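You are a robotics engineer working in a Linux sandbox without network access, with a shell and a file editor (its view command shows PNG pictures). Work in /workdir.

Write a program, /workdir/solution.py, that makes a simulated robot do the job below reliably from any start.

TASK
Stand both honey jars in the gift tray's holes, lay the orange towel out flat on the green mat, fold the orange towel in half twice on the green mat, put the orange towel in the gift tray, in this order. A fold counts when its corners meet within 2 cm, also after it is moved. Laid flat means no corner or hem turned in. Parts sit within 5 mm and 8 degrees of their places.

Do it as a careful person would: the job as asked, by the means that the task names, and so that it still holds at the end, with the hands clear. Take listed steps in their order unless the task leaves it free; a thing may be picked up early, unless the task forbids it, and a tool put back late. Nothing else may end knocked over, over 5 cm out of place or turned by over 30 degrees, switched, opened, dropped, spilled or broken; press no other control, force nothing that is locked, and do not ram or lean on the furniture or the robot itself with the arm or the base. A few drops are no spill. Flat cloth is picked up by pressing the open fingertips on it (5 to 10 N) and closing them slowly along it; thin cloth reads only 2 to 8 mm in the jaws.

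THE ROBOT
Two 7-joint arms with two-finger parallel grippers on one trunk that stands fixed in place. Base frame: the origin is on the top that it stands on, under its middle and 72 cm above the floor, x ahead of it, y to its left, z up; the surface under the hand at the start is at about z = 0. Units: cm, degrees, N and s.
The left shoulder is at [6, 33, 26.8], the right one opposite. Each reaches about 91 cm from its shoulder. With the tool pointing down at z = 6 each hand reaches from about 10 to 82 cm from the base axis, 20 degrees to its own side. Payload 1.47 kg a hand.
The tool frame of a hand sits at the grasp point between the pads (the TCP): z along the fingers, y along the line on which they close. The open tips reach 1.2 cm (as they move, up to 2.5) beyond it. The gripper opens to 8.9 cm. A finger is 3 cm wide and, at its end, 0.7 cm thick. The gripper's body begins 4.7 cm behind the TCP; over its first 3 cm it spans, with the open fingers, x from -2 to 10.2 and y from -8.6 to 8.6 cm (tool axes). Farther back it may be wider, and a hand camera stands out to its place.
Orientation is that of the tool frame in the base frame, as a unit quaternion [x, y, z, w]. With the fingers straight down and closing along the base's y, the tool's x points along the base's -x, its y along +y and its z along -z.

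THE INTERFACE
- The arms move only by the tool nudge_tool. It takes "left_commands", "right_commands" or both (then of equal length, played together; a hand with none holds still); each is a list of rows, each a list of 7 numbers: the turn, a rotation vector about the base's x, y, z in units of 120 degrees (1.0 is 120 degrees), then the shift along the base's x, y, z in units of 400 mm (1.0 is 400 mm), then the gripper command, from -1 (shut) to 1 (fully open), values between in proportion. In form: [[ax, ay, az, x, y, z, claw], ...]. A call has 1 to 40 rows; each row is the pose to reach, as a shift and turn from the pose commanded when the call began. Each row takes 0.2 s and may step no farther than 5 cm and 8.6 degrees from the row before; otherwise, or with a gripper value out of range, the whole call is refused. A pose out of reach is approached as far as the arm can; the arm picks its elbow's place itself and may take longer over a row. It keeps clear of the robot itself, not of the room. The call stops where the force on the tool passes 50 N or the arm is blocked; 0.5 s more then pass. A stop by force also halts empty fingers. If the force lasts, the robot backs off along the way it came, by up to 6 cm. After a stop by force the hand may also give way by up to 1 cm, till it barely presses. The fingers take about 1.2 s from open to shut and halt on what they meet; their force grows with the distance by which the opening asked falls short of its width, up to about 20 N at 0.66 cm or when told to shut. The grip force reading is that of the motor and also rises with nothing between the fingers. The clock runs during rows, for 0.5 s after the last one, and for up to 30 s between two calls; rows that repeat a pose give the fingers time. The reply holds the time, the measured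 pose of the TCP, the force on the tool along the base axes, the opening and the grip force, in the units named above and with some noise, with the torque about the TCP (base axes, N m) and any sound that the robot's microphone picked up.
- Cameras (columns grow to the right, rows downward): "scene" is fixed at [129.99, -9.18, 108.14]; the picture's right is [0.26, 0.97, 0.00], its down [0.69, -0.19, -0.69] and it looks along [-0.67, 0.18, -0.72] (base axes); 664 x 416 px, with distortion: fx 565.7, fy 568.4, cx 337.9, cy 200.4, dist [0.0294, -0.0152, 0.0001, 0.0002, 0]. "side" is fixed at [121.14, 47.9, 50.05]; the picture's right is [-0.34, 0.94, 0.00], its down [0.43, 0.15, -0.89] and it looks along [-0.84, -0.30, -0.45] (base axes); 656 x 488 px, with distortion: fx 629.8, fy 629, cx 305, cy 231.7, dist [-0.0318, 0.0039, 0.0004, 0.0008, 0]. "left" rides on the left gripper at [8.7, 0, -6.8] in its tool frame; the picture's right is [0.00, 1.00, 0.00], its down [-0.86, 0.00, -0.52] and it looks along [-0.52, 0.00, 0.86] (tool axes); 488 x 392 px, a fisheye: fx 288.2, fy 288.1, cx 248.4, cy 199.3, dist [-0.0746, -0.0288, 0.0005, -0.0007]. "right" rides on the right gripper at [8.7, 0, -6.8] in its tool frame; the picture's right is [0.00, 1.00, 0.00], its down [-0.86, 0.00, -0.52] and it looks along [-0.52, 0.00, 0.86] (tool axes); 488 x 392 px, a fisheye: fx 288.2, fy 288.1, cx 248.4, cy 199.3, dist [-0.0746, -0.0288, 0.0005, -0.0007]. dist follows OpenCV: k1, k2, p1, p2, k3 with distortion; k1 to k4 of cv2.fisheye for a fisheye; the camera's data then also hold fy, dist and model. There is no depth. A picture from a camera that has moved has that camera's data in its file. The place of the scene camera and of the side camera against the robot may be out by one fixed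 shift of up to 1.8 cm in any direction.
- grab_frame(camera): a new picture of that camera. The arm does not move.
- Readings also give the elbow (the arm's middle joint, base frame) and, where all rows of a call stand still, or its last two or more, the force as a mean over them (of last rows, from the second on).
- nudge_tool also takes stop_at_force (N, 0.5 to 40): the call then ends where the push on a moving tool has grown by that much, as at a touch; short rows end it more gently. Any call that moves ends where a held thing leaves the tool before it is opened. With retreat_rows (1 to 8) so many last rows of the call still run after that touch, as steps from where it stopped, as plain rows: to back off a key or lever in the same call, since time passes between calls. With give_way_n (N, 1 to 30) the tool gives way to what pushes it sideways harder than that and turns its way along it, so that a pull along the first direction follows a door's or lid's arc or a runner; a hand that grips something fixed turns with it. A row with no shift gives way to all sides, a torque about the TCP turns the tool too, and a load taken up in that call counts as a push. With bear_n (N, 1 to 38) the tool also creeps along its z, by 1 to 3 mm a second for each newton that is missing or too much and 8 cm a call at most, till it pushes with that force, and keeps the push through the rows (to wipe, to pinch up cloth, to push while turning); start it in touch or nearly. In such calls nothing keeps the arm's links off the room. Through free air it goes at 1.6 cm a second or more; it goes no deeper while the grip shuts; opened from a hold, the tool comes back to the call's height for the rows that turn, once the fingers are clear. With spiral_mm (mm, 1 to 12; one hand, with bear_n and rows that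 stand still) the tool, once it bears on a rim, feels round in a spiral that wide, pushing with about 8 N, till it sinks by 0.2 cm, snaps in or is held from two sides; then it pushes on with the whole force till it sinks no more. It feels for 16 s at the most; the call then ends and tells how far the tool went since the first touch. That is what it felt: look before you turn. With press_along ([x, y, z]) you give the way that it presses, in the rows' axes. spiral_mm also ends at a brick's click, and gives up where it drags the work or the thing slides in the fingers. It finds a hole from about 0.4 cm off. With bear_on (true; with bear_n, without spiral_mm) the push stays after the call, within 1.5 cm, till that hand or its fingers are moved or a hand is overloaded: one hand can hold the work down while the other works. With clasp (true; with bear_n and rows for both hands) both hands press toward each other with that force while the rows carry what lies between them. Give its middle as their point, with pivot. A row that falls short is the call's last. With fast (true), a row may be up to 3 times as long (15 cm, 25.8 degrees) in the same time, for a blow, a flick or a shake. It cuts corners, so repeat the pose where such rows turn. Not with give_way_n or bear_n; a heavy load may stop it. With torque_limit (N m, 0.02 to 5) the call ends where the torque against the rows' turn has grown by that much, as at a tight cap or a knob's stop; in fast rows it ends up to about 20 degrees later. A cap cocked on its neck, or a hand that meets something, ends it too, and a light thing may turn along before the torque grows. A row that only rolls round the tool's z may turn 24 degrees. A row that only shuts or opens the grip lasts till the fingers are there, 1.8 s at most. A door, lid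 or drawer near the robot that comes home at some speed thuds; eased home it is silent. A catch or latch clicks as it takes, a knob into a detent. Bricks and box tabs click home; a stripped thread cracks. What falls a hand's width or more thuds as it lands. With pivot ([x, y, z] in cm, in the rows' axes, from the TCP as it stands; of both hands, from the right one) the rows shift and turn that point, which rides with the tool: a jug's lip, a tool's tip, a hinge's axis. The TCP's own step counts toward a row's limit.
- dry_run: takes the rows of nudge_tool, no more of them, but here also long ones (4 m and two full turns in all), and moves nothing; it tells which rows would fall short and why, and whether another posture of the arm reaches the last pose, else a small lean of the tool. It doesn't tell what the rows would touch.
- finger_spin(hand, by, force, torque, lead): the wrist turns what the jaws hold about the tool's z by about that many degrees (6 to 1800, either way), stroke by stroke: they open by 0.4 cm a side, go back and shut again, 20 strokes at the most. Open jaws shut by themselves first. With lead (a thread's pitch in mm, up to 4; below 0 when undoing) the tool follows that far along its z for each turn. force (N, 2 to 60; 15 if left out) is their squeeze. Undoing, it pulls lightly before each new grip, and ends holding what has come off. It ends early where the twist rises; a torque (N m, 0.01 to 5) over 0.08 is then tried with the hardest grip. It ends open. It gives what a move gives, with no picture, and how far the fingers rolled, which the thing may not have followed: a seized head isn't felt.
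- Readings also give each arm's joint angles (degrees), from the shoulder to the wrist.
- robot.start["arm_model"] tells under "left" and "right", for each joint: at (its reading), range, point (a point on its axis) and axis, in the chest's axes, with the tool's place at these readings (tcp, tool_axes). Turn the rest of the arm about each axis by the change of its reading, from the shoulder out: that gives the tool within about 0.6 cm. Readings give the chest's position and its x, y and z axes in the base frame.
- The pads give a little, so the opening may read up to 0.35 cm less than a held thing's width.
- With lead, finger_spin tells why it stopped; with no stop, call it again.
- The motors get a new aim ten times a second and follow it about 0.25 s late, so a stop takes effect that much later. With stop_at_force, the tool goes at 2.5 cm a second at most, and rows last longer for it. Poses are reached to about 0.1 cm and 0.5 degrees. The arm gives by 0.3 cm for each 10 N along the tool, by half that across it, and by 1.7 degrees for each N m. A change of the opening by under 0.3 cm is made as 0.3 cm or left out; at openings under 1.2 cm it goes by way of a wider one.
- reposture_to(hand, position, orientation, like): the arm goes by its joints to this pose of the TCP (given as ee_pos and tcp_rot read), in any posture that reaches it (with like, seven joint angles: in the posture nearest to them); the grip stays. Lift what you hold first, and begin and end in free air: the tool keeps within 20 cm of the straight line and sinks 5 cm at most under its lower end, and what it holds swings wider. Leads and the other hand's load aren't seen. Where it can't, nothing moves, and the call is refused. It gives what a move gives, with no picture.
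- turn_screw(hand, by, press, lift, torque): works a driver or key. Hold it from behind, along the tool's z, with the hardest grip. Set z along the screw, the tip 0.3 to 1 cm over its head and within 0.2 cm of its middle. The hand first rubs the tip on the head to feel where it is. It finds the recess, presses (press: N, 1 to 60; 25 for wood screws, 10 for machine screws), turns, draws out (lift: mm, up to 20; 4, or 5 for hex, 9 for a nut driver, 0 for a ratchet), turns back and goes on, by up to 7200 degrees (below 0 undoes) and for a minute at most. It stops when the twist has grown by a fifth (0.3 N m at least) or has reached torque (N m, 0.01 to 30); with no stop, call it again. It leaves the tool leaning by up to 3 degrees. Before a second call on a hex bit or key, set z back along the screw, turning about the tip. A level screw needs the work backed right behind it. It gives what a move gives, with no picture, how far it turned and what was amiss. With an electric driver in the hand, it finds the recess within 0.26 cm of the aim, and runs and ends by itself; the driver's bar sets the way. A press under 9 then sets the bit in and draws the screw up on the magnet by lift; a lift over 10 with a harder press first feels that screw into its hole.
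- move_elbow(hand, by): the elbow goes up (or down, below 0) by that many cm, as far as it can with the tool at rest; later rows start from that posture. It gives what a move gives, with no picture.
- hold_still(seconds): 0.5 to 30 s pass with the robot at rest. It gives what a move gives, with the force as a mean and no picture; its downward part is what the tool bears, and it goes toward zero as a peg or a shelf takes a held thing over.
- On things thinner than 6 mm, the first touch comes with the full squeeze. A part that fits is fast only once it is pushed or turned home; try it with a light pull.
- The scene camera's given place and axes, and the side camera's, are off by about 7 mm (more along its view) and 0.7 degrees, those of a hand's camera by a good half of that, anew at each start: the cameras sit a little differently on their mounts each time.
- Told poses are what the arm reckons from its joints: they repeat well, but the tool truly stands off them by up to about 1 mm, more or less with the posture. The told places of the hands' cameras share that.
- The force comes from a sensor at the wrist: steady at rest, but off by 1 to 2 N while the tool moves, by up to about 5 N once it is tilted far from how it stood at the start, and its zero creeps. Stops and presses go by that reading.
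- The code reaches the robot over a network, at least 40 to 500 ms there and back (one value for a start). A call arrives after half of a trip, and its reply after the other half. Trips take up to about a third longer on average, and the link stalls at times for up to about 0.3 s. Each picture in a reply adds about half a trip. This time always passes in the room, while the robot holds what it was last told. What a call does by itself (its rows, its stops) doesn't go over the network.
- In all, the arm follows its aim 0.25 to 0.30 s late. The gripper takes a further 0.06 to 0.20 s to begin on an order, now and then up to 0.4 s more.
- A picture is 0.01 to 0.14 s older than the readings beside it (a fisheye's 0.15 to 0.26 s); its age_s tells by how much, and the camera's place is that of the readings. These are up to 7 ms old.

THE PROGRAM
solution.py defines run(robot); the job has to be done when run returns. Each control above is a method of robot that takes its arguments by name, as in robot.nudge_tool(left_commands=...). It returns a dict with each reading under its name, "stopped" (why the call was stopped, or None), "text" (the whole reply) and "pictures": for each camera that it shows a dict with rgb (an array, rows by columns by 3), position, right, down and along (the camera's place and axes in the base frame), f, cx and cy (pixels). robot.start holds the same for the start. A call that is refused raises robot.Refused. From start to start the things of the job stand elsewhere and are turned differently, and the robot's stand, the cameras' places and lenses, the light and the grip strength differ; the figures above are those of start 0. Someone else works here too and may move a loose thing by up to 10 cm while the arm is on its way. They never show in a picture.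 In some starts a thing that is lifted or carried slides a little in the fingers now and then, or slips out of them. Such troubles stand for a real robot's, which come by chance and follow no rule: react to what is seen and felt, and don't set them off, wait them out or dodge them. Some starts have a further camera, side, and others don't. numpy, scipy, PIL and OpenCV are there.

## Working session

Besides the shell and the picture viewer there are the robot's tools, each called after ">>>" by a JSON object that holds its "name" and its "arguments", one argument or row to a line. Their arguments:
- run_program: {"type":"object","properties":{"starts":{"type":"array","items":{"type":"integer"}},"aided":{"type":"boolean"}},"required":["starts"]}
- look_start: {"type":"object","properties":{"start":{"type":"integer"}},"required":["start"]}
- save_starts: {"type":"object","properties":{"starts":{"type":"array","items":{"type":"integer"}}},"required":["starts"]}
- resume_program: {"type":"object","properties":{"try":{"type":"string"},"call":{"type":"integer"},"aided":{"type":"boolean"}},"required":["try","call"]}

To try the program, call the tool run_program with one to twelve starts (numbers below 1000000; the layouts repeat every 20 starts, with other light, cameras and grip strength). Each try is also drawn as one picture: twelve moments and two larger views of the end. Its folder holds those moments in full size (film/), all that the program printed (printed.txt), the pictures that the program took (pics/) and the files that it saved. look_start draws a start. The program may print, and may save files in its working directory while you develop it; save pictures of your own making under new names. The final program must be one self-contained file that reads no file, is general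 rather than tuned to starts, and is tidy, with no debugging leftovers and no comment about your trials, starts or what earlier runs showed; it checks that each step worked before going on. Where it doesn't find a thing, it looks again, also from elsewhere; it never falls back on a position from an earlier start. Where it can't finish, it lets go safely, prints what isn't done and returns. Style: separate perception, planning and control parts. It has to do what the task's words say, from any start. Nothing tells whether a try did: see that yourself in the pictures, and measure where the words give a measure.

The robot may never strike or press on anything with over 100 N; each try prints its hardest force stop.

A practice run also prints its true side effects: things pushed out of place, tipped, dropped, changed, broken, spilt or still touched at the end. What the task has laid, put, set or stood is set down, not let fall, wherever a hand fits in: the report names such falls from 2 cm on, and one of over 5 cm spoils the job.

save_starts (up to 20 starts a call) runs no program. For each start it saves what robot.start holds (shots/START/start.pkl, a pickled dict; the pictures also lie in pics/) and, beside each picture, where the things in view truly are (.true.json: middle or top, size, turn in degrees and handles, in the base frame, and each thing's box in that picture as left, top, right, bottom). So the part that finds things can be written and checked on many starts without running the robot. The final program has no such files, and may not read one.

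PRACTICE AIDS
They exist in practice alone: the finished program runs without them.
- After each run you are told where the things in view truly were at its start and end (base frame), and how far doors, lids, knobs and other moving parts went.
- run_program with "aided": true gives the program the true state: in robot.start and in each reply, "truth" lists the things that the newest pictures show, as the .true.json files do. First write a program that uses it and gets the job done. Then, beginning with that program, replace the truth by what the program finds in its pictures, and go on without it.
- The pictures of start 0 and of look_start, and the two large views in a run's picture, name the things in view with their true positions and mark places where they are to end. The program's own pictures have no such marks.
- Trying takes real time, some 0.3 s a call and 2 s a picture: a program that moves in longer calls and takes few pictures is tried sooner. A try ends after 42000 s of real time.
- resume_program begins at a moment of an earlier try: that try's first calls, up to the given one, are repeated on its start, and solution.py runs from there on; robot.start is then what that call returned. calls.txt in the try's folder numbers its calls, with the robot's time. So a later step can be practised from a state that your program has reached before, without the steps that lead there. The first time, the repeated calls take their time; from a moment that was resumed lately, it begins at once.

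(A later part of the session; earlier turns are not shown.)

```bash
cd /workdir && wc -l src/*.py && cat dev/build.sh dev/x4.py dev/trace.py
```

```text
   55 src/a_head.py
  423 src/b_perception.py
  227 src/c_planning.py
  234 src/d_control.py
  452 src/e_job.py
 1391 total
#!/bin/bash
# usage: build.sh [dev files...]
cd /workdir; cat src/[a-e]_*.py "$@" > solution.py; python3 -m pyflakes solution.py 2>/dev/null; python3 -c "import solution"
LIMIT=450
_recover=Job.recover
def recover(s,**k):
    if s.hands.readings['time']>LIMIT: raise Setback('dev limit')
    CUR['cycle']=CUR.get('cycle',0)+1; _recover(s,**k); log('note |')
Job.recover=recover


# ---- development tracing
import functools, os, time, traceback
LOG=open('log.txt','w'); DEPTH=[0]; CUR={}
np.set_printoptions(precision=1,suppress=True,linewidth=250)
def log(*a): print('%6.1f'%CUR['A'].readings['time'],' '*DEPTH[0],*a,file=LOG,flush=True)
def things():
    T=CUR['A'].readings.get('truth') or []
    return T['things'] if isinstance(T,dict) else T
def tw():
    t=[t for t in things() if 'towel' in t['name']]
    return t[0] if t else None
def tws():
    t=tw()
    if not t: return ''
    c=np.array(t['own_corners']); d=lambda i,j:round(float(np.linalg.norm(c[i]-c[j])),1)
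    return 'C%s o%.2f top%.1f d%s'%(str(c.tolist()).replace(' ',''),t['lies_open'],t['top_z'],str([d(0,1),d(1,2),d(2,3),d(3,0),d(0,2),d(1,3)]).replace(' ',''))
def hs():
    L=CUR['A'].readings
    return ' '.join('%s%s w%.2f'%(h[0],str(np.round(L[h+'_ee_pos'],1).tolist()).replace(' ',''),L[h+'_grip_width']) for h in HANDS)
def fmt(r):
    if isinstance(r,Rectangle): return 'R(%s %.1f %s %.1f)'%(r.middle,r.turn,r.size,r.skew)
    if isinstance(r,(float,np.floating)): return '%.2f'%r
    if isinstance(r,(tuple,list)): return ' '.join(fmt(x) for x in r)
    if isinstance(r,np.ndarray): return str(r)
    return '' if r is None or not isinstance(r,(str,int,bool,np.bool_)) else str(r)
def trace(cls,name,state=True):
    f=getattr(cls,name)
    @functools.wraps(f)
    def g(*a,**k):
        DEPTH[0]+=1
        try: r=f(*a,**k)
        except Setback as e:
            DEPTH[0]-=1
            if not getattr(e,'told',0): log('!!',name,str(e)[:200],hs(),tws()); e.told=1
            raise
        DEPTH[0]-=1
        log(name,fmt(r),*((hs(),tws()) if state else ()))
        return r
    setattr(cls,name,g)
_init=Arms.__init__
def init(s,robot): CUR['A']=s; CUR['n']=0; _init(s,robot)
Arms.__init__=init
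_follow=Arms.follow
def follow(s,ways,*a,**k):
    r=_follow(s,ways,*a,**k)
    if r and 'stop_at_force' not in k: log('   stop:',r[:110],hs(),'goal',*[w[-1] for w in ways.values()],*[np.round(s.readings[h+'_joint angles']).astype(int) for h in ways])
    return r
Arms.follow=follow
for n in ('gather','stretch','let_go','stroke','scoop','take_jar','seat_jar'): trace(Hands,n)
for n in ('rectangle','flaw','sides'): trace(Silhouette,n,False)
trace(Silhouette,'tip')
for n in ('survey','locate_tray','locate_heap','loose_jars','fill_hole','move_jar','take_long_hem','trail','smooth_corner','smooth_middle','right_jar'): trace(Job,n,False)
for n in ('spread','lift_middle','fold','pack','keep_towel_in','free_hands'): trace(Job,n)
import json
DATA=open('data.jsonl','w')
def rec(tag,**k):
    t=tw(); A=CUR['A']
    d=dict(tag=tag,t=A.readings['time'],cycle=CUR.get('cycle'),C=t and t['own_corners'],open=t and t['lies_open'],top=t and t['top_z'],
           tips={h:np.round(A.tips(h),2).tolist() for h in HANDS},w={h:A.width(h) for h in HANDS},**k)
    print(json.dumps(d,default=lambda o:[*np.round(o.middle,2),round(o.turn,2),*np.round(o.size,2),round(o.skew,2)] if isinstance(o,Rectangle) else np.round(o,3).tolist()),file=DATA,flush=True)
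def after(cls,name,fn):
    f=getattr(cls,name)
    def g(*a,**k):
        r=f(*a,**k); fn(r,*a,**k); return r
    setattr(cls,name,g)
after(Hands,'gather',lambda r,*a,**k: rec('gather'))
after(Hands,'carry',lambda r,*a,**k: rec('carry'))
after(Silhouette,'rectangle',lambda r,s,size: rec('rect',R=r,flaw=Silhouette.flaw.__wrapped__(s,r),size=size,miss=[s.missing(c) for c in r.corners()],pic=CUR.get('pic')))
for n in ('spread','fold','pack'): after(Job,n,lambda r,*a,n=n,**k: rec(n,R=r))
_sb=stripe_bearing
def stripe_bearing(*a): r=_sb(*a); log('stripes','%.0f'%r); return r
after(Job,'survey',lambda r,J: log('brink',J.brink-J.mat.middle[0]))
def jars(): return [t for t in things() if 'jar' in t['name']]
S=int(os.getcwd().split('start')[-1]) if 'start' in os.getcwd() else 0
after(Silhouette,'sides',lambda r,s,sheet,end: rec('sides',sides=r,R=sheet,end=end,pic=CUR.get('pic')))
after(Job,'lift_middle',lambda r,*a: rec('lift',ok=bool(r)))
import pickle
KEEP='/workdir/keep/'+os.path.basename(os.getcwd())
_jinit=Job.__init__
def jinit(s,r): CUR['J']=s; os.makedirs(KEEP,exist_ok=True); _jinit(s,r)
Job.__init__=jinit
def keep(r,H,hand):
    J=CUR.get('J')
    if not J or J.mat is None: return
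    CUR['pic']=n='%s/%06.1f'%(KEEP,H.readings['time']); cv2.imwrite(n+'.jpg',r['rgb'][:,:,::-1],[1,97,cv2.IMWRITE_JPEG_SAMPLING_FACTOR,cv2.IMWRITE_JPEG_SAMPLING_FACTOR_444])
    pickle.dump(dict(cam={k:v for k,v in r.items() if k!='rgb'},hand=hand,mounts=J.mounts,mat=vars(J.mat),tray=J.tray and vars(J.tray),brink=J.brink,aim=H.aim,call=CUR['n'],truth=things()),open(n+'.pkl','wb'))
after(Hands,'snapshot',keep)
after(Arms,'call',lambda *a,**k: CUR.update(n=CUR['n']+1))
_run=run
def run(robot):
    try: _run(robot)
    except Exception: traceback.print_exc(file=LOG); LOG.flush(); raise
    log('END',hs(),tws(),'cpu',round(time.process_time()))

_rep=Arms.reposture
def rep(s,h,g): log('reposture',h,np.round(s.readings[h+'_joint angles']).astype(int)); _rep(s,h,g)
Arms.reposture=rep
_fj=fit_jar
def fit_jar(v,*a):
    r=_fj(v,*a)
    if len(v)>1: log('lying',fmt(r),[(t['centre'],t['tilt']) for t in jars() if np.linalg.norm(a[0]-t['centre'][:2])<12])
    return r
```

```bash
cd /workdir && cat src/a_head.py src/b_perception.py
```

```text
"""Stand the honey jars in the gift tray, spread the towel on the mat, fold it twice and put it in the tray.

Lengths are in cm, angles in degrees, forces in N, all in the robot's base frame.
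"""
from contextlib import suppress
from dataclasses import dataclass, replace
from itertools import product

import cv2
import numpy as np
from scipy.optimize import differential_evolution, least_squares
from scipy.spatial.transform import Rotation

cv2.setNumThreads(1)

HANDS = ('left', 'right')
SHOULDER = {'left': np.array([6., 33.]), 'right': np.array([6., -33.])}
FEET, FOOT_RADIUS = (*SHOULDER.values(), np.zeros(2)), 6.3
CAMERA_IN_TOOL = (8.7, 0., -6.8)
WRIST_TO_TOOL, FULL_GAP = 25.8, 8.9

JAR_RADIUS, JAR_HEIGHT, LID_RADIUS = 2.6, 7.6, 2.52
JAR_GRIP, JAR_GAP = 6.3, 7.
TRAY_SIZE, TRAY_RIM, TRAY_FLOOR = np.array([36., 21.8]), 3.6, .5
HOLES, HOLE_RADIUS, HOLE_RIM = ((-14.2, -7.), (-14.2, 7.)), 2.78, 2.5
COMPARTMENT, COMPARTMENT_SIZE = (3.5, 0.), np.array([27.5, 20.4])
TOWEL_LENGTH, TOWEL_WIDTH = 43., 31.5
PACKET_SIZE = np.array([TOWEL_LENGTH, TOWEL_WIDTH]) / 2
ONE_LAYER = .125
ATTEMPTS = 10


class Setback(Exception):
    """A step did not come out as planned."""


def unit(v):
    return np.asarray(v, float) / (np.linalg.norm(v, axis=-1, keepdims=True) + 1e-9)


def heading(angle):
    return np.array([np.cos(np.radians(angle)), np.sin(np.radians(angle))])


def bearing(v):
    return float(np.degrees(np.arctan2(v[1], v[0])))


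def normal(v):
    return np.array([-v[1], v[0]])


def nearest_turn(angle, wanted, period=180.):
    """The angle, changed by whole periods, that comes closest to the wanted one."""
    return angle + period * round((wanted - angle) / period)


# --------------------------------------------------------------- perception

@dataclass
class Rectangle:
    """A rectangle on the table; one of cloth may be out of square by its skew."""
    middle: np.ndarray
    turn: float
    size: np.ndarray
    skew: float = 0.

    def axes(self):
        return np.array([heading(self.turn), heading(self.turn + 90 + self.skew)])

    def local(self, xy):
        return (xy - self.middle) @ np.linalg.inv(self.axes())

    def place(self, x, y):
        return self.middle + np.array([x, y]) @ self.axes()

    def outside(self, xy):
        """How far points lie beyond the nearest side; below zero inside."""
        return (np.abs(self.local(xy)) - self.size / 2).max(-1)

    def corners(self):
        return np.array([self.place(*(self.size / 2 * s)) for s in ((-1, -1), (1, -1), (1, 1), (-1, 1))])

    @staticmethod
    def around(points):
        middle, size, turn = cv2.minAreaRect(np.float32(points))
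        upright = nearest_turn(turn, 0., 90.)
        return Rectangle(np.array(middle), upright, np.array(size[::-1] if round((upright - turn) / 90) % 2 else size))


class View:
    """A picture of a hand's fisheye camera, taken with open fingers; mount corrects the camera's told place."""

    def __init__(self, picture, mount=np.zeros(6)):
        self.picture = picture
        told = np.array([picture['right'], picture['down'], picture['along']], float)
        self.origin = np.array(picture['position'], float) + mount[:3] @ told
        self.axes = Rotation.from_rotvec(mount[3:], degrees=True).as_matrix() @ told
        self.focus = np.array([picture['f'], picture['fy']])
        self.centre = np.array([picture['cx'], picture['cy']])

    def bend(self, angle):
        return angle * np.polyval([*self.picture['dist'][3::-1], 1.], angle ** 2)

    def pixels(self, points):
        d = (points - self.origin) @ self.axes.T
        off = np.linalg.norm(d[..., :2], axis=-1, keepdims=True) + 1e-9
        return self.centre + self.focus * d[..., :2] / off * self.bend(np.minimum(np.arctan2(off, d[..., 2:]), 1.2))

    def on_level(self, pixels, z=0.):
        d = (pixels - self.centre) / self.focus
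        off = np.linalg.norm(d, axis=-1, keepdims=True) + 1e-9
        angles = np.linspace(0, 1.2, 240)
        rays = np.concatenate([d / off * np.tan(np.interp(off, self.bend(angles), angles)), np.ones_like(off)], -1)
        rays = rays @ self.axes
        return self.origin[:2] + rays[..., :2] * (z - self.origin[2]) / np.minimum(rays[..., 2:], -1e-3)

    def shows(self, pixels):
        """Whether the pixels lie in the picture and clear of the hand's own fingers and body."""
        across, down = np.moveaxis(pixels - self.centre, -1, 0)
        framed = ((pixels > 2) & (pixels < np.array(self.picture['rgb'].shape[1::-1]) - 3)).all(-1)
        return framed & (np.hypot(across, down) < 245) & (down < 142) & ((down < 36) | (np.abs(across) < 72))


class Plan:
    """A view redrawn as seen from straight above, true to scale for what lies at the height z."""

    def __init__(self, view, middle, reach, z=0., cell=.15):
        steps = np.arange(-reach, reach, cell)
        self.cell, self.z, self.first = cell, z, np.asarray(middle) - reach
        self.xy = np.stack(np.meshgrid(steps, steps), -1) + middle
        pixels = view.pixels(np.dstack([self.xy, np.full(self.xy.shape[:2], z)]))
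        self.seen = view.shows(pixels)
        self.rgb = cv2.remap(np.float32(view.picture['rgb']), np.float32(pixels), None, cv2.INTER_LINEAR)

    def disc(self, width):
        return cv2.getStructuringElement(cv2.MORPH_ELLIPSE, (int(width / self.cell) | 1,) * 2)

    def morph(self, mask, how, width):
        return cv2.morphologyEx(np.uint8(mask), how, self.disc(width)) > 0

    def blur(self, image, width):
        return cv2.GaussianBlur(np.float32(image), (0, 0), width / self.cell)

    def outline(self, mask):
        return self.first + self.cell * largest_outline(mask)


def largest_outline(mask):
    outlines = cv2.findContours(np.uint8(mask), cv2.RETR_EXTERNAL, cv2.CHAIN_APPROX_NONE)[0]
    return max(outlines, key=cv2.contourArea)[:, 0].astype(float) if outlines else np.zeros((0, 2))


def is_green(rgb, white=1.03):
    """white is the ratio of green to red that white things have in this light."""
    red, green, blue = np.moveaxis(np.float32(rgb), -1, 0)
    return (green > 1.2 * white * red + 3) & (green > 1.02 * blue + 2)


def warmth(rgb):
    """Near 0 for white and grey, about 0.25 for pale wood, over 0.5 for orange and gold."""
    return (rgb[..., 0] - rgb[..., 2]) / (rgb[..., 0] + rgb[..., 2] + 10.)


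def is_orange(rgb):
    return (warmth(rgb) > .38) & (rgb[..., 0] > 1.25 * rgb[..., 1])


def snap_to_edge(rgb, pixels):
    """Moves pixels near an edge of the mat's green to the steepest place of that edge."""
    red = cv2.GaussianBlur(np.float32(rgb[..., 0]), (0, 0), .9)
    slope = np.dstack([cv2.Sobel(red, cv2.CV_32F, 1, 0), cv2.Sobel(red, cv2.CV_32F, 0, 1)])
    offsets = np.linspace(-2.5, 2.5, 11)
    for _ in range(2):
        across = cv2.remap(slope, np.float32(pixels[None]), None, cv2.INTER_LINEAR)[0]
        across /= np.linalg.norm(across, axis=1, keepdims=True) + 1e-6
        samples = cv2.remap(slope, np.float32(pixels + offsets[:, None, None] * across), None, cv2.INTER_LINEAR)
        weight = np.maximum((samples * across).sum(-1), 0) ** 3 + 1e-6
        pixels = pixels + (offsets @ weight / weight.sum(0))[:, None] * across
    return pixels


def mat_edge(view):
    """Pixels on the outline of the green area."""
    pixels = largest_outline(is_green(cv2.GaussianBlur(view.picture['rgb'], (0, 0), .8)))[::4]
    pixels = pixels[view.shows(pixels)]
    return snap_to_edge(view.picture['rgb'], pixels) if len(pixels) else pixels


def mat_points(view):
    return view.on_level(mat_edge(view))


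def rough_mat(view):
    points = mat_points(view)
    return Rectangle.around(points) if len(points) > 60 else None


def fit_mat(pictures, mat):
    """Fits the mat's sides and the cameras' mounts to one another; pictures is a list of (hand, picture)."""
    edges = [mat_edge(View(picture)) for _, picture in pictures]

    def unpack(p):
        return Rectangle(p[:2], p[2], p[3:5]), dict(zip(HANDS, p[5:].reshape(2, 6)))

    def misfit(p):
        sides, mounts = unpack(p)
        return [sides.outside(View(picture, mounts[hand]).on_level(edge))
                for (hand, picture), edge in zip(pictures, edges)]

    p = np.r_[mat.middle, mat.turn, mat.size, np.zeros(12)]
    for slack in (3., 1., .4, .25):
        near = np.abs(np.concatenate(misfit(p))) < slack
        p = least_squares(lambda q: np.r_[np.concatenate(misfit(q))[near], .3 * q[5:]], p,
                          loss='soft_l1', f_scale=slack / 4, max_nfev=12).x
    return unpack(p)


def find_brink(view, mat):
    """The x at which the table ends, beyond the mat."""
    first = mat.middle[0] + mat.size[0] / 2 + .7
    plan = Plan(view, (first + 6., mat.middle[1]), 6., cell=.1)
    steps = np.linalg.norm(np.diff(np.median(plan.blur(plan.rgb, .2), axis=0), axis=0), axis=1)
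    return first + plan.cell * (steps.argmax() + .5)


def edge_directions(plan):
    """For each cell twice the direction of its edge, as a complex number of size 1 where the edge is clear."""
    shades = np.log(plan.blur(plan.rgb, plan.cell) + 8)
    slope = cv2.Sobel(shades, cv2.CV_32F, 1, 0) + 1j * cv2.Sobel(shades, cv2.CV_32F, 0, 1)
    edges = (slope ** 2).sum(-1)
    return edges / (np.abs(edges) + .05) * plan.seen


def ring(radius, middle=(0., 0.)):
    """A drawing of a circle: its points and their normals as complex numbers."""
    spokes = np.exp(2j * np.pi * np.arange(0, 1, .01 / radius))
    return complex(*middle) + radius * spokes, spokes


def frame(size, middle=(0., 0.)):
    corners = Rectangle(np.array(middle), 0., np.array(size)).corners() @ [1, 1j]
    sides = [np.linspace(a, b, int(8 * abs(b - a))) for a, b in zip(corners, np.roll(corners, -1))]
    return np.concatenate(sides), np.concatenate([np.full(len(s), 1j * np.exp(1j * np.angle(s[1] - s[0]))) for s in sides])


def match(plan, edges, points, normals):
    """How well a drawing fits the edges at each cell, from -1 to 1."""
    half = int(np.abs(np.r_[points.real, points.imag]).max() / plan.cell) + 4
    stencil = np.zeros((2 * half + 1,) * 2, complex)
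    cells = np.int32(np.round([points.imag / plan.cell, points.real / plan.cell])) + half
    np.add.at(stencil, tuple(cells), normals ** 2 / len(points))
    return sum(cv2.filter2D(np.float32(part(edges)), -1, plan.blur(part(stencil), .9 * plan.cell),
                            borderType=cv2.BORDER_CONSTANT) for part in (np.real, np.imag))


def best_fit(plan, fit, step):
    """The highest score that fit(turn) gives to any cell, with its place and turn."""
    def best_of(turns):
        scores = ((fit(turn), turn) for turn in turns)
        score, turn = max(scores, key=lambda pair: pair[0].max())
        return score.max(), plan.xy[np.unravel_index(score.argmax(), score.shape)], turn

    return best_of(best_of(range(-180, 180, step))[2] + step * np.linspace(-.6, .6, 11))


def circles(plan, radius, least):
    """Middles of round edges of that radius, the clearest first."""
    score = match(plan, edge_directions(plan), *ring(radius))
    peaks = np.argwhere((score > least) & (score >= cv2.dilate(score, plan.disc(4 * radius))))
    found = []
    for row, column in sorted(peaks, key=lambda peak: -score[tuple(peak)]):
        top = np.s_[max(row - 3, 0):row + 4, max(column - 3, 0):column + 4]
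        weight = np.maximum(score[top] - .85 * score[row, column], 0)
        found.append(np.tensordot(weight, plan.xy[top], 2) / weight.sum())
    return found


def find_tray(view):
    """The tray by its rim and its holes, which lie at its own minus x end; None if it isn't seen well."""
    plan = Plan(view, view.origin[:2], 45., TRAY_RIM - .3, .35)
    edges = edge_directions(plan)
    parts = [frame(TRAY_SIZE)] + [ring(HOLE_RADIUS, hole) for hole in HOLES]
    points, normals = (np.concatenate(part) for part in zip(*parts))

    def fit(turn):
        spin = np.exp(1j * np.radians(turn))
        return match(plan, edges, points * spin, normals * spin)

    score, middle, turn = best_fit(plan, fit, 4)
    tray = Rectangle(middle, turn, TRAY_SIZE)
    wooden = np.mean(warmth(plan.rgb[plan.seen & (tray.outside(plan.xy) < 0)]) > .03) > .7
    return tray if score > .5 and wooden else None


def find_hole(view, near):
    found = circles(Plan(view, near, 5., HOLE_RIM, .1), HOLE_RADIUS, .3)
    return next((hole for hole in found if np.linalg.norm(hole - near) < 1.2), None)


def find_lids(view, near, reach, z=JAR_HEIGHT):
    """Middles of golden lids at the height z."""
    plan = Plan(view, near, reach, z, .1 if reach < 16 else .15)
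    lids = []
    for middle in circles(plan, LID_RADIUS, .6):
        red, green, blue = plan.blur(plan.rgb, .15)[np.linalg.norm(plan.xy - middle, axis=-1) < .8 * LID_RADIUS].T + 1
        if np.mean(green / blue) > 1.06 and .85 < np.mean(red / green) < 1.42 and np.std(red / green) < .09:
            lids.append(middle)
    return lids


def honey_and_gold(plan):
    """How much each cell looks like honey and like a lid, from 0 to 1."""
    warm, red = plan.seen * warmth(plan.rgb), plan.rgb[..., 0] + 1.
    yellow = np.interp(plan.rgb[..., 1] / red, [.68, .84], [0., 1.])
    bright = np.interp(red / np.percentile(red, 80), [.4, .6], [0., 1.])
    return np.interp(warm, [.42, .66], [0., 1.]) * (1 - yellow) * bright, np.interp(warm, [.25, .47], [0., 1.]) * yellow


def jar_drawing(lid_first):
    """Starts and ends of strokes along a jar's edges, spots on its honey and spots on its lid.

    z is the jar's axis and x faces the viewer, who sees either its lid or its base.
    """
    def circle(angles, heights, radius):
        return np.array([[*(radius * heading(angle)), z] for angle in angles for z in heights])

    def edges(by):
        front, whole = np.arange(-85, 90, 17) + 10 * by, np.arange(0, 360, 12) + 10 * by
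        return np.r_[circle(whole if lid_first else front, [3.8], LID_RADIUS), circle(front, [2.6], LID_RADIUS),
                     circle(front, [1.8], 2.35), circle(front if lid_first else whole, [-3.5], 2.35),
                     circle((-85, 85), np.linspace(-3.2, 1.5, 12) + by, 2.4)]

    face, flank = np.arange(0, 360, 45), np.linspace(-60, 60, 8)
    honey = circle(flank, [-2.], 2.4) if lid_first else circle(face, [-3.5], 1.6)
    lid = circle(face, [3.8], 1.6) if lid_first else circle(flank, [3.4], LID_RADIUS)
    return edges(-.1), edges(.1), np.r_[honey, circle(flank, (-3., 0.), 2.4)], np.r_[lid, circle(flank, [3.2], LID_RADIUS)]


def fit_jar(views, near, reach, standing):
    """The middle of a jar that rests any way up near that place, and its axis toward the lid; or None."""
    plans = [Plan(view, near, reach + 10., 4.5, .14) for view in views]
    cues = [plan.blur(np.dstack([edges.real, edges.imag, *honey_and_gold(plan)]), .2)
            for plan, edges in zip(plans, map(edge_directions, plans))]
    drawings = np.array([np.concatenate(jar_drawing(lid_first)) for lid_first in (False, True)])
    parts = np.cumsum([len(part) for part in jar_drawing(True)])[:-1]

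    def score(view, plan, cue, middle, axis):
        sight = view.origin - middle
        side, points = unit(np.cross(axis, sight)), drawings[np.int8((sight * axis).sum(1) > 0)]
        rays = points @ np.stack([np.cross(side, axis), side, axis], 1) - sight[:, None]
        xy = view.origin[:2] + rays[..., :2] * (plan.z - view.origin[2]) / rays[..., 2:]
        seen = cv2.remap(cue, np.float32((xy - plan.first) / plan.cell), None, cv2.INTER_LINEAR)
        starts, ends, honey, lid = np.split(np.dstack([seen, xy]), parts, 1)
        edges = -(starts[..., :2] @ [1, 1j] * (unit((ends - starts)[..., 4:]) @ [1, -1j]) ** 2).real
        return edges.mean(1) + .7 * np.sqrt(honey[..., 2].mean(1) * lid[..., 3].mean(1))

    def misfit(p):
        middle, axis = p[:3].T, unit(p[3:].T)
        taken = sum(np.linalg.norm(middle[:, :2] - jar, axis=1) < 4.5 for jar in standing)
        sunk = JAR_HEIGHT / 2 * np.abs(axis[:, 2]) + JAR_RADIUS * np.hypot(*axis[:, :2].T) > middle[:, 2] + .7
        return taken + sunk - np.mean([score(*each, middle, axis) for each in zip(views, plans, cues)], axis=0)

    bounds = [*zip(near - reach, near + reach), (2.2, 7.8), (-1., 1.), (-1., 1.), (-1., 1.)]
    best = min((differential_evolution(misfit, bounds, maxiter=70, popsize=40, seed=seed, polish=False,
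                                       updating='deferred', vectorized=True) for seed in range(len(views))),
               key=lambda fit: fit.fun)
    return (best.x[:3], unit(best.x[3:])) if best.fun < -.65 else None


def find_stray_jars(view, standing):
    """Roughly where jars seem to rest, any way up, apart from the standing ones."""
    plan = Plan(view, view.origin[:2], 36., JAR_HEIGHT / 2, .25)
    density = plan.blur(sum(honey_and_gold(plan)), 1.5)
    for jar in standing:
        density[np.linalg.norm(plan.xy - view.on_level(view.pixels(np.r_[jar, JAR_GRIP]), plan.z), axis=-1) < 4.5] = 0.
    peaks = (density > .2) & (density >= cv2.dilate(density, plan.disc(7.)))
    fits = (fit_jar([view], near, 3., standing) for near in plan.xy[peaks][np.argsort(-density[peaks])][:4])
    return [fit[0][:2] for fit in fits if fit]


def find_heap(view, mat, tray):
    """The place where orange stripes lie thickest on the table, or None."""
    plan = Plan(view, view.origin[:2], 45., 2., .25)
    warm = warmth(plan.blur(plan.rgb, .2))
    pale_or_green = (warm < .22) & (plan.rgb.max(-1) > 45) & plan.seen
    table = plan.morph(plan.morph(pale_or_green, cv2.MORPH_OPEN, .8), cv2.MORPH_CLOSE, 5.)
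    stripes = is_orange(plan.rgb) & table & plan.seen & (tray.outside(plan.xy) > 2.5) & (mat.outside(plan.xy) < 30)
    density = plan.blur(stripes, 3.)
    return plan.xy[np.unravel_index(density.argmax(), density.shape)] if density.max() > .08 else None


def clear_of_robot(xy):
    return np.min([np.linalg.norm(xy - foot, axis=-1) for foot in FEET], axis=0) - FOOT_RADIUS


def stripe_bearing(view, xy):
    """The bearing of the towel's stripes round that place, from -90 to 90; they run along its long hems."""
    return np.degrees(np.angle(-edge_directions(Plan(view, xy, 3.5, 1.)).sum())) / 2


class Silhouette:
    """The outline of the towel, from the cells of a plan that it covers; edge is the part that is seen sharply."""

    def __init__(self, plan, cloth, sharp):
        cells = largest_outline(cloth).astype(int)
        self.outline = plan.first + plan.cell * cells
        self.inside = plan.xy[cloth]
        self.edge = self.outline[sharp[cells[:, 1], cells[:, 0]]]
        if len(self.edge) < 80:
            raise Setback('the towel is not where it should be')

    def tip(self, direction):
        """The point that sticks out farthest in that direction, and the way from it into the cloth."""
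        tip = self.outline[np.argmax(self.outline @ direction)]
        return tip, unit(self.inside[np.linalg.norm(self.inside - tip, axis=1) < 4.5].mean(0) - tip)

    def rectangle(self, size):
        """The rectangle of about that size that fits the edge best."""
        rough = Rectangle.around(self.outline)

        def unpack(p):
            return Rectangle(p[:2], p[2], p[3:5], p[5])

        def misfit(p):
            return np.r_[unpack(p).outside(self.edge), .7 * (p[3:5] - size), .1 * p[5]]

        return unpack(least_squares(misfit, np.r_[rough.middle, rough.turn, rough.size, 0.], loss='soft_l1', f_scale=.2).x)

    def missing(self, corner):
        return np.linalg.norm(self.outline - corner, axis=1).min()

    def flaw(self, sheet):
        """How far the towel's edge strays from the rectangle at most."""
        return np.abs(sheet.outside(self.edge)).max()

    def sides(self, sheet, end):
        """How far the towel reaches to the right and to the left of the sheet's middle line, at its end -1 or 1."""
        x, y = sheet.local(self.edge).T
        y = y[np.abs(x - end * (sheet.size[0] / 2 - 2.5)) < 3.]
        return np.array([-y.min(initial=0.), y.max(initial=0.)])


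def towel_on_mat(view, mat, brink, z=.3):
    """The towel's silhouette: on the mat what isn't green, beside it what is striped."""
    plan = Plan(view, mat.middle, 32., z)
    rgb = plan.blur(plan.rgb, .12)
    clear = plan.seen & (clear_of_robot(plan.xy) > .8) & (plan.xy[..., 0] > SHOULDER['left'][0] + 2.)
    field = clear & (mat.outside(plan.xy) < -.5)
    beside = clear & ~field & (plan.xy < [brink - .5, mat.middle[1] + 20.]).all(-1) & (plan.xy[..., 0] > 15.)
    red, green, _ = np.r_[rgb[field & ~is_green(rgb) & ~is_orange(rgb)], np.ones((1, 3))].T
    cloth = plan.morph(field & ~is_green(rgb, np.median(green / (red + .01))), cv2.MORPH_OPEN, .7)
    cloth &= plan.morph(plan.morph(cloth, cv2.MORPH_OPEN, 1.7), cv2.MORPH_DILATE, 3.5)
    stripes = plan.morph(beside & is_orange(rgb), cv2.MORPH_OPEN, .4)
    cloth |= beside & plan.morph(cloth | stripes, cv2.MORPH_CLOSE, 8.)
    towel = Silhouette(plan, cloth, plan.morph(field, cv2.MORPH_ERODE, .5))
    pixels = view.pixels(np.c_[towel.edge, np.full(len(towel.edge), z)])
    towel.edge = view.on_level(snap_to_edge(view.picture['rgb'], pixels), z)
    return towel


def towel_in_tray(view, compartment):
    """The towel's silhouette, by its white stripes on the wood."""
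    plan = Plan(view, compartment.middle, 19., TRAY_FLOOR + .6)
    warm = warmth(plan.blur(plan.rgb, .12))
    floor = plan.seen & (compartment.outside(plan.xy) < 0.)
    white = plan.morph(floor & (warm < np.percentile(warm[floor], 15) + .06), cv2.MORPH_OPEN, .4)
    return Silhouette(plan, plan.morph(white, cv2.MORPH_CLOSE, 8.), white)


def is_even(sides, sheet):
    """Whether a sheet, lifted a little by its middle line, has drawn in all its layers alike at both ends."""
    return np.abs(np.diff(sides)).max() < 1.5 and np.max(sides) < sheet.size[1] / 2 - 1.3


def is_neat(cloth, folded, size):
    """Whether the layers of a folded towel cover one another: any that is out of place adds to the outline."""
    return cloth.flaw(folded) < 1.3 and np.abs(folded.size - size).max() < 1.
```

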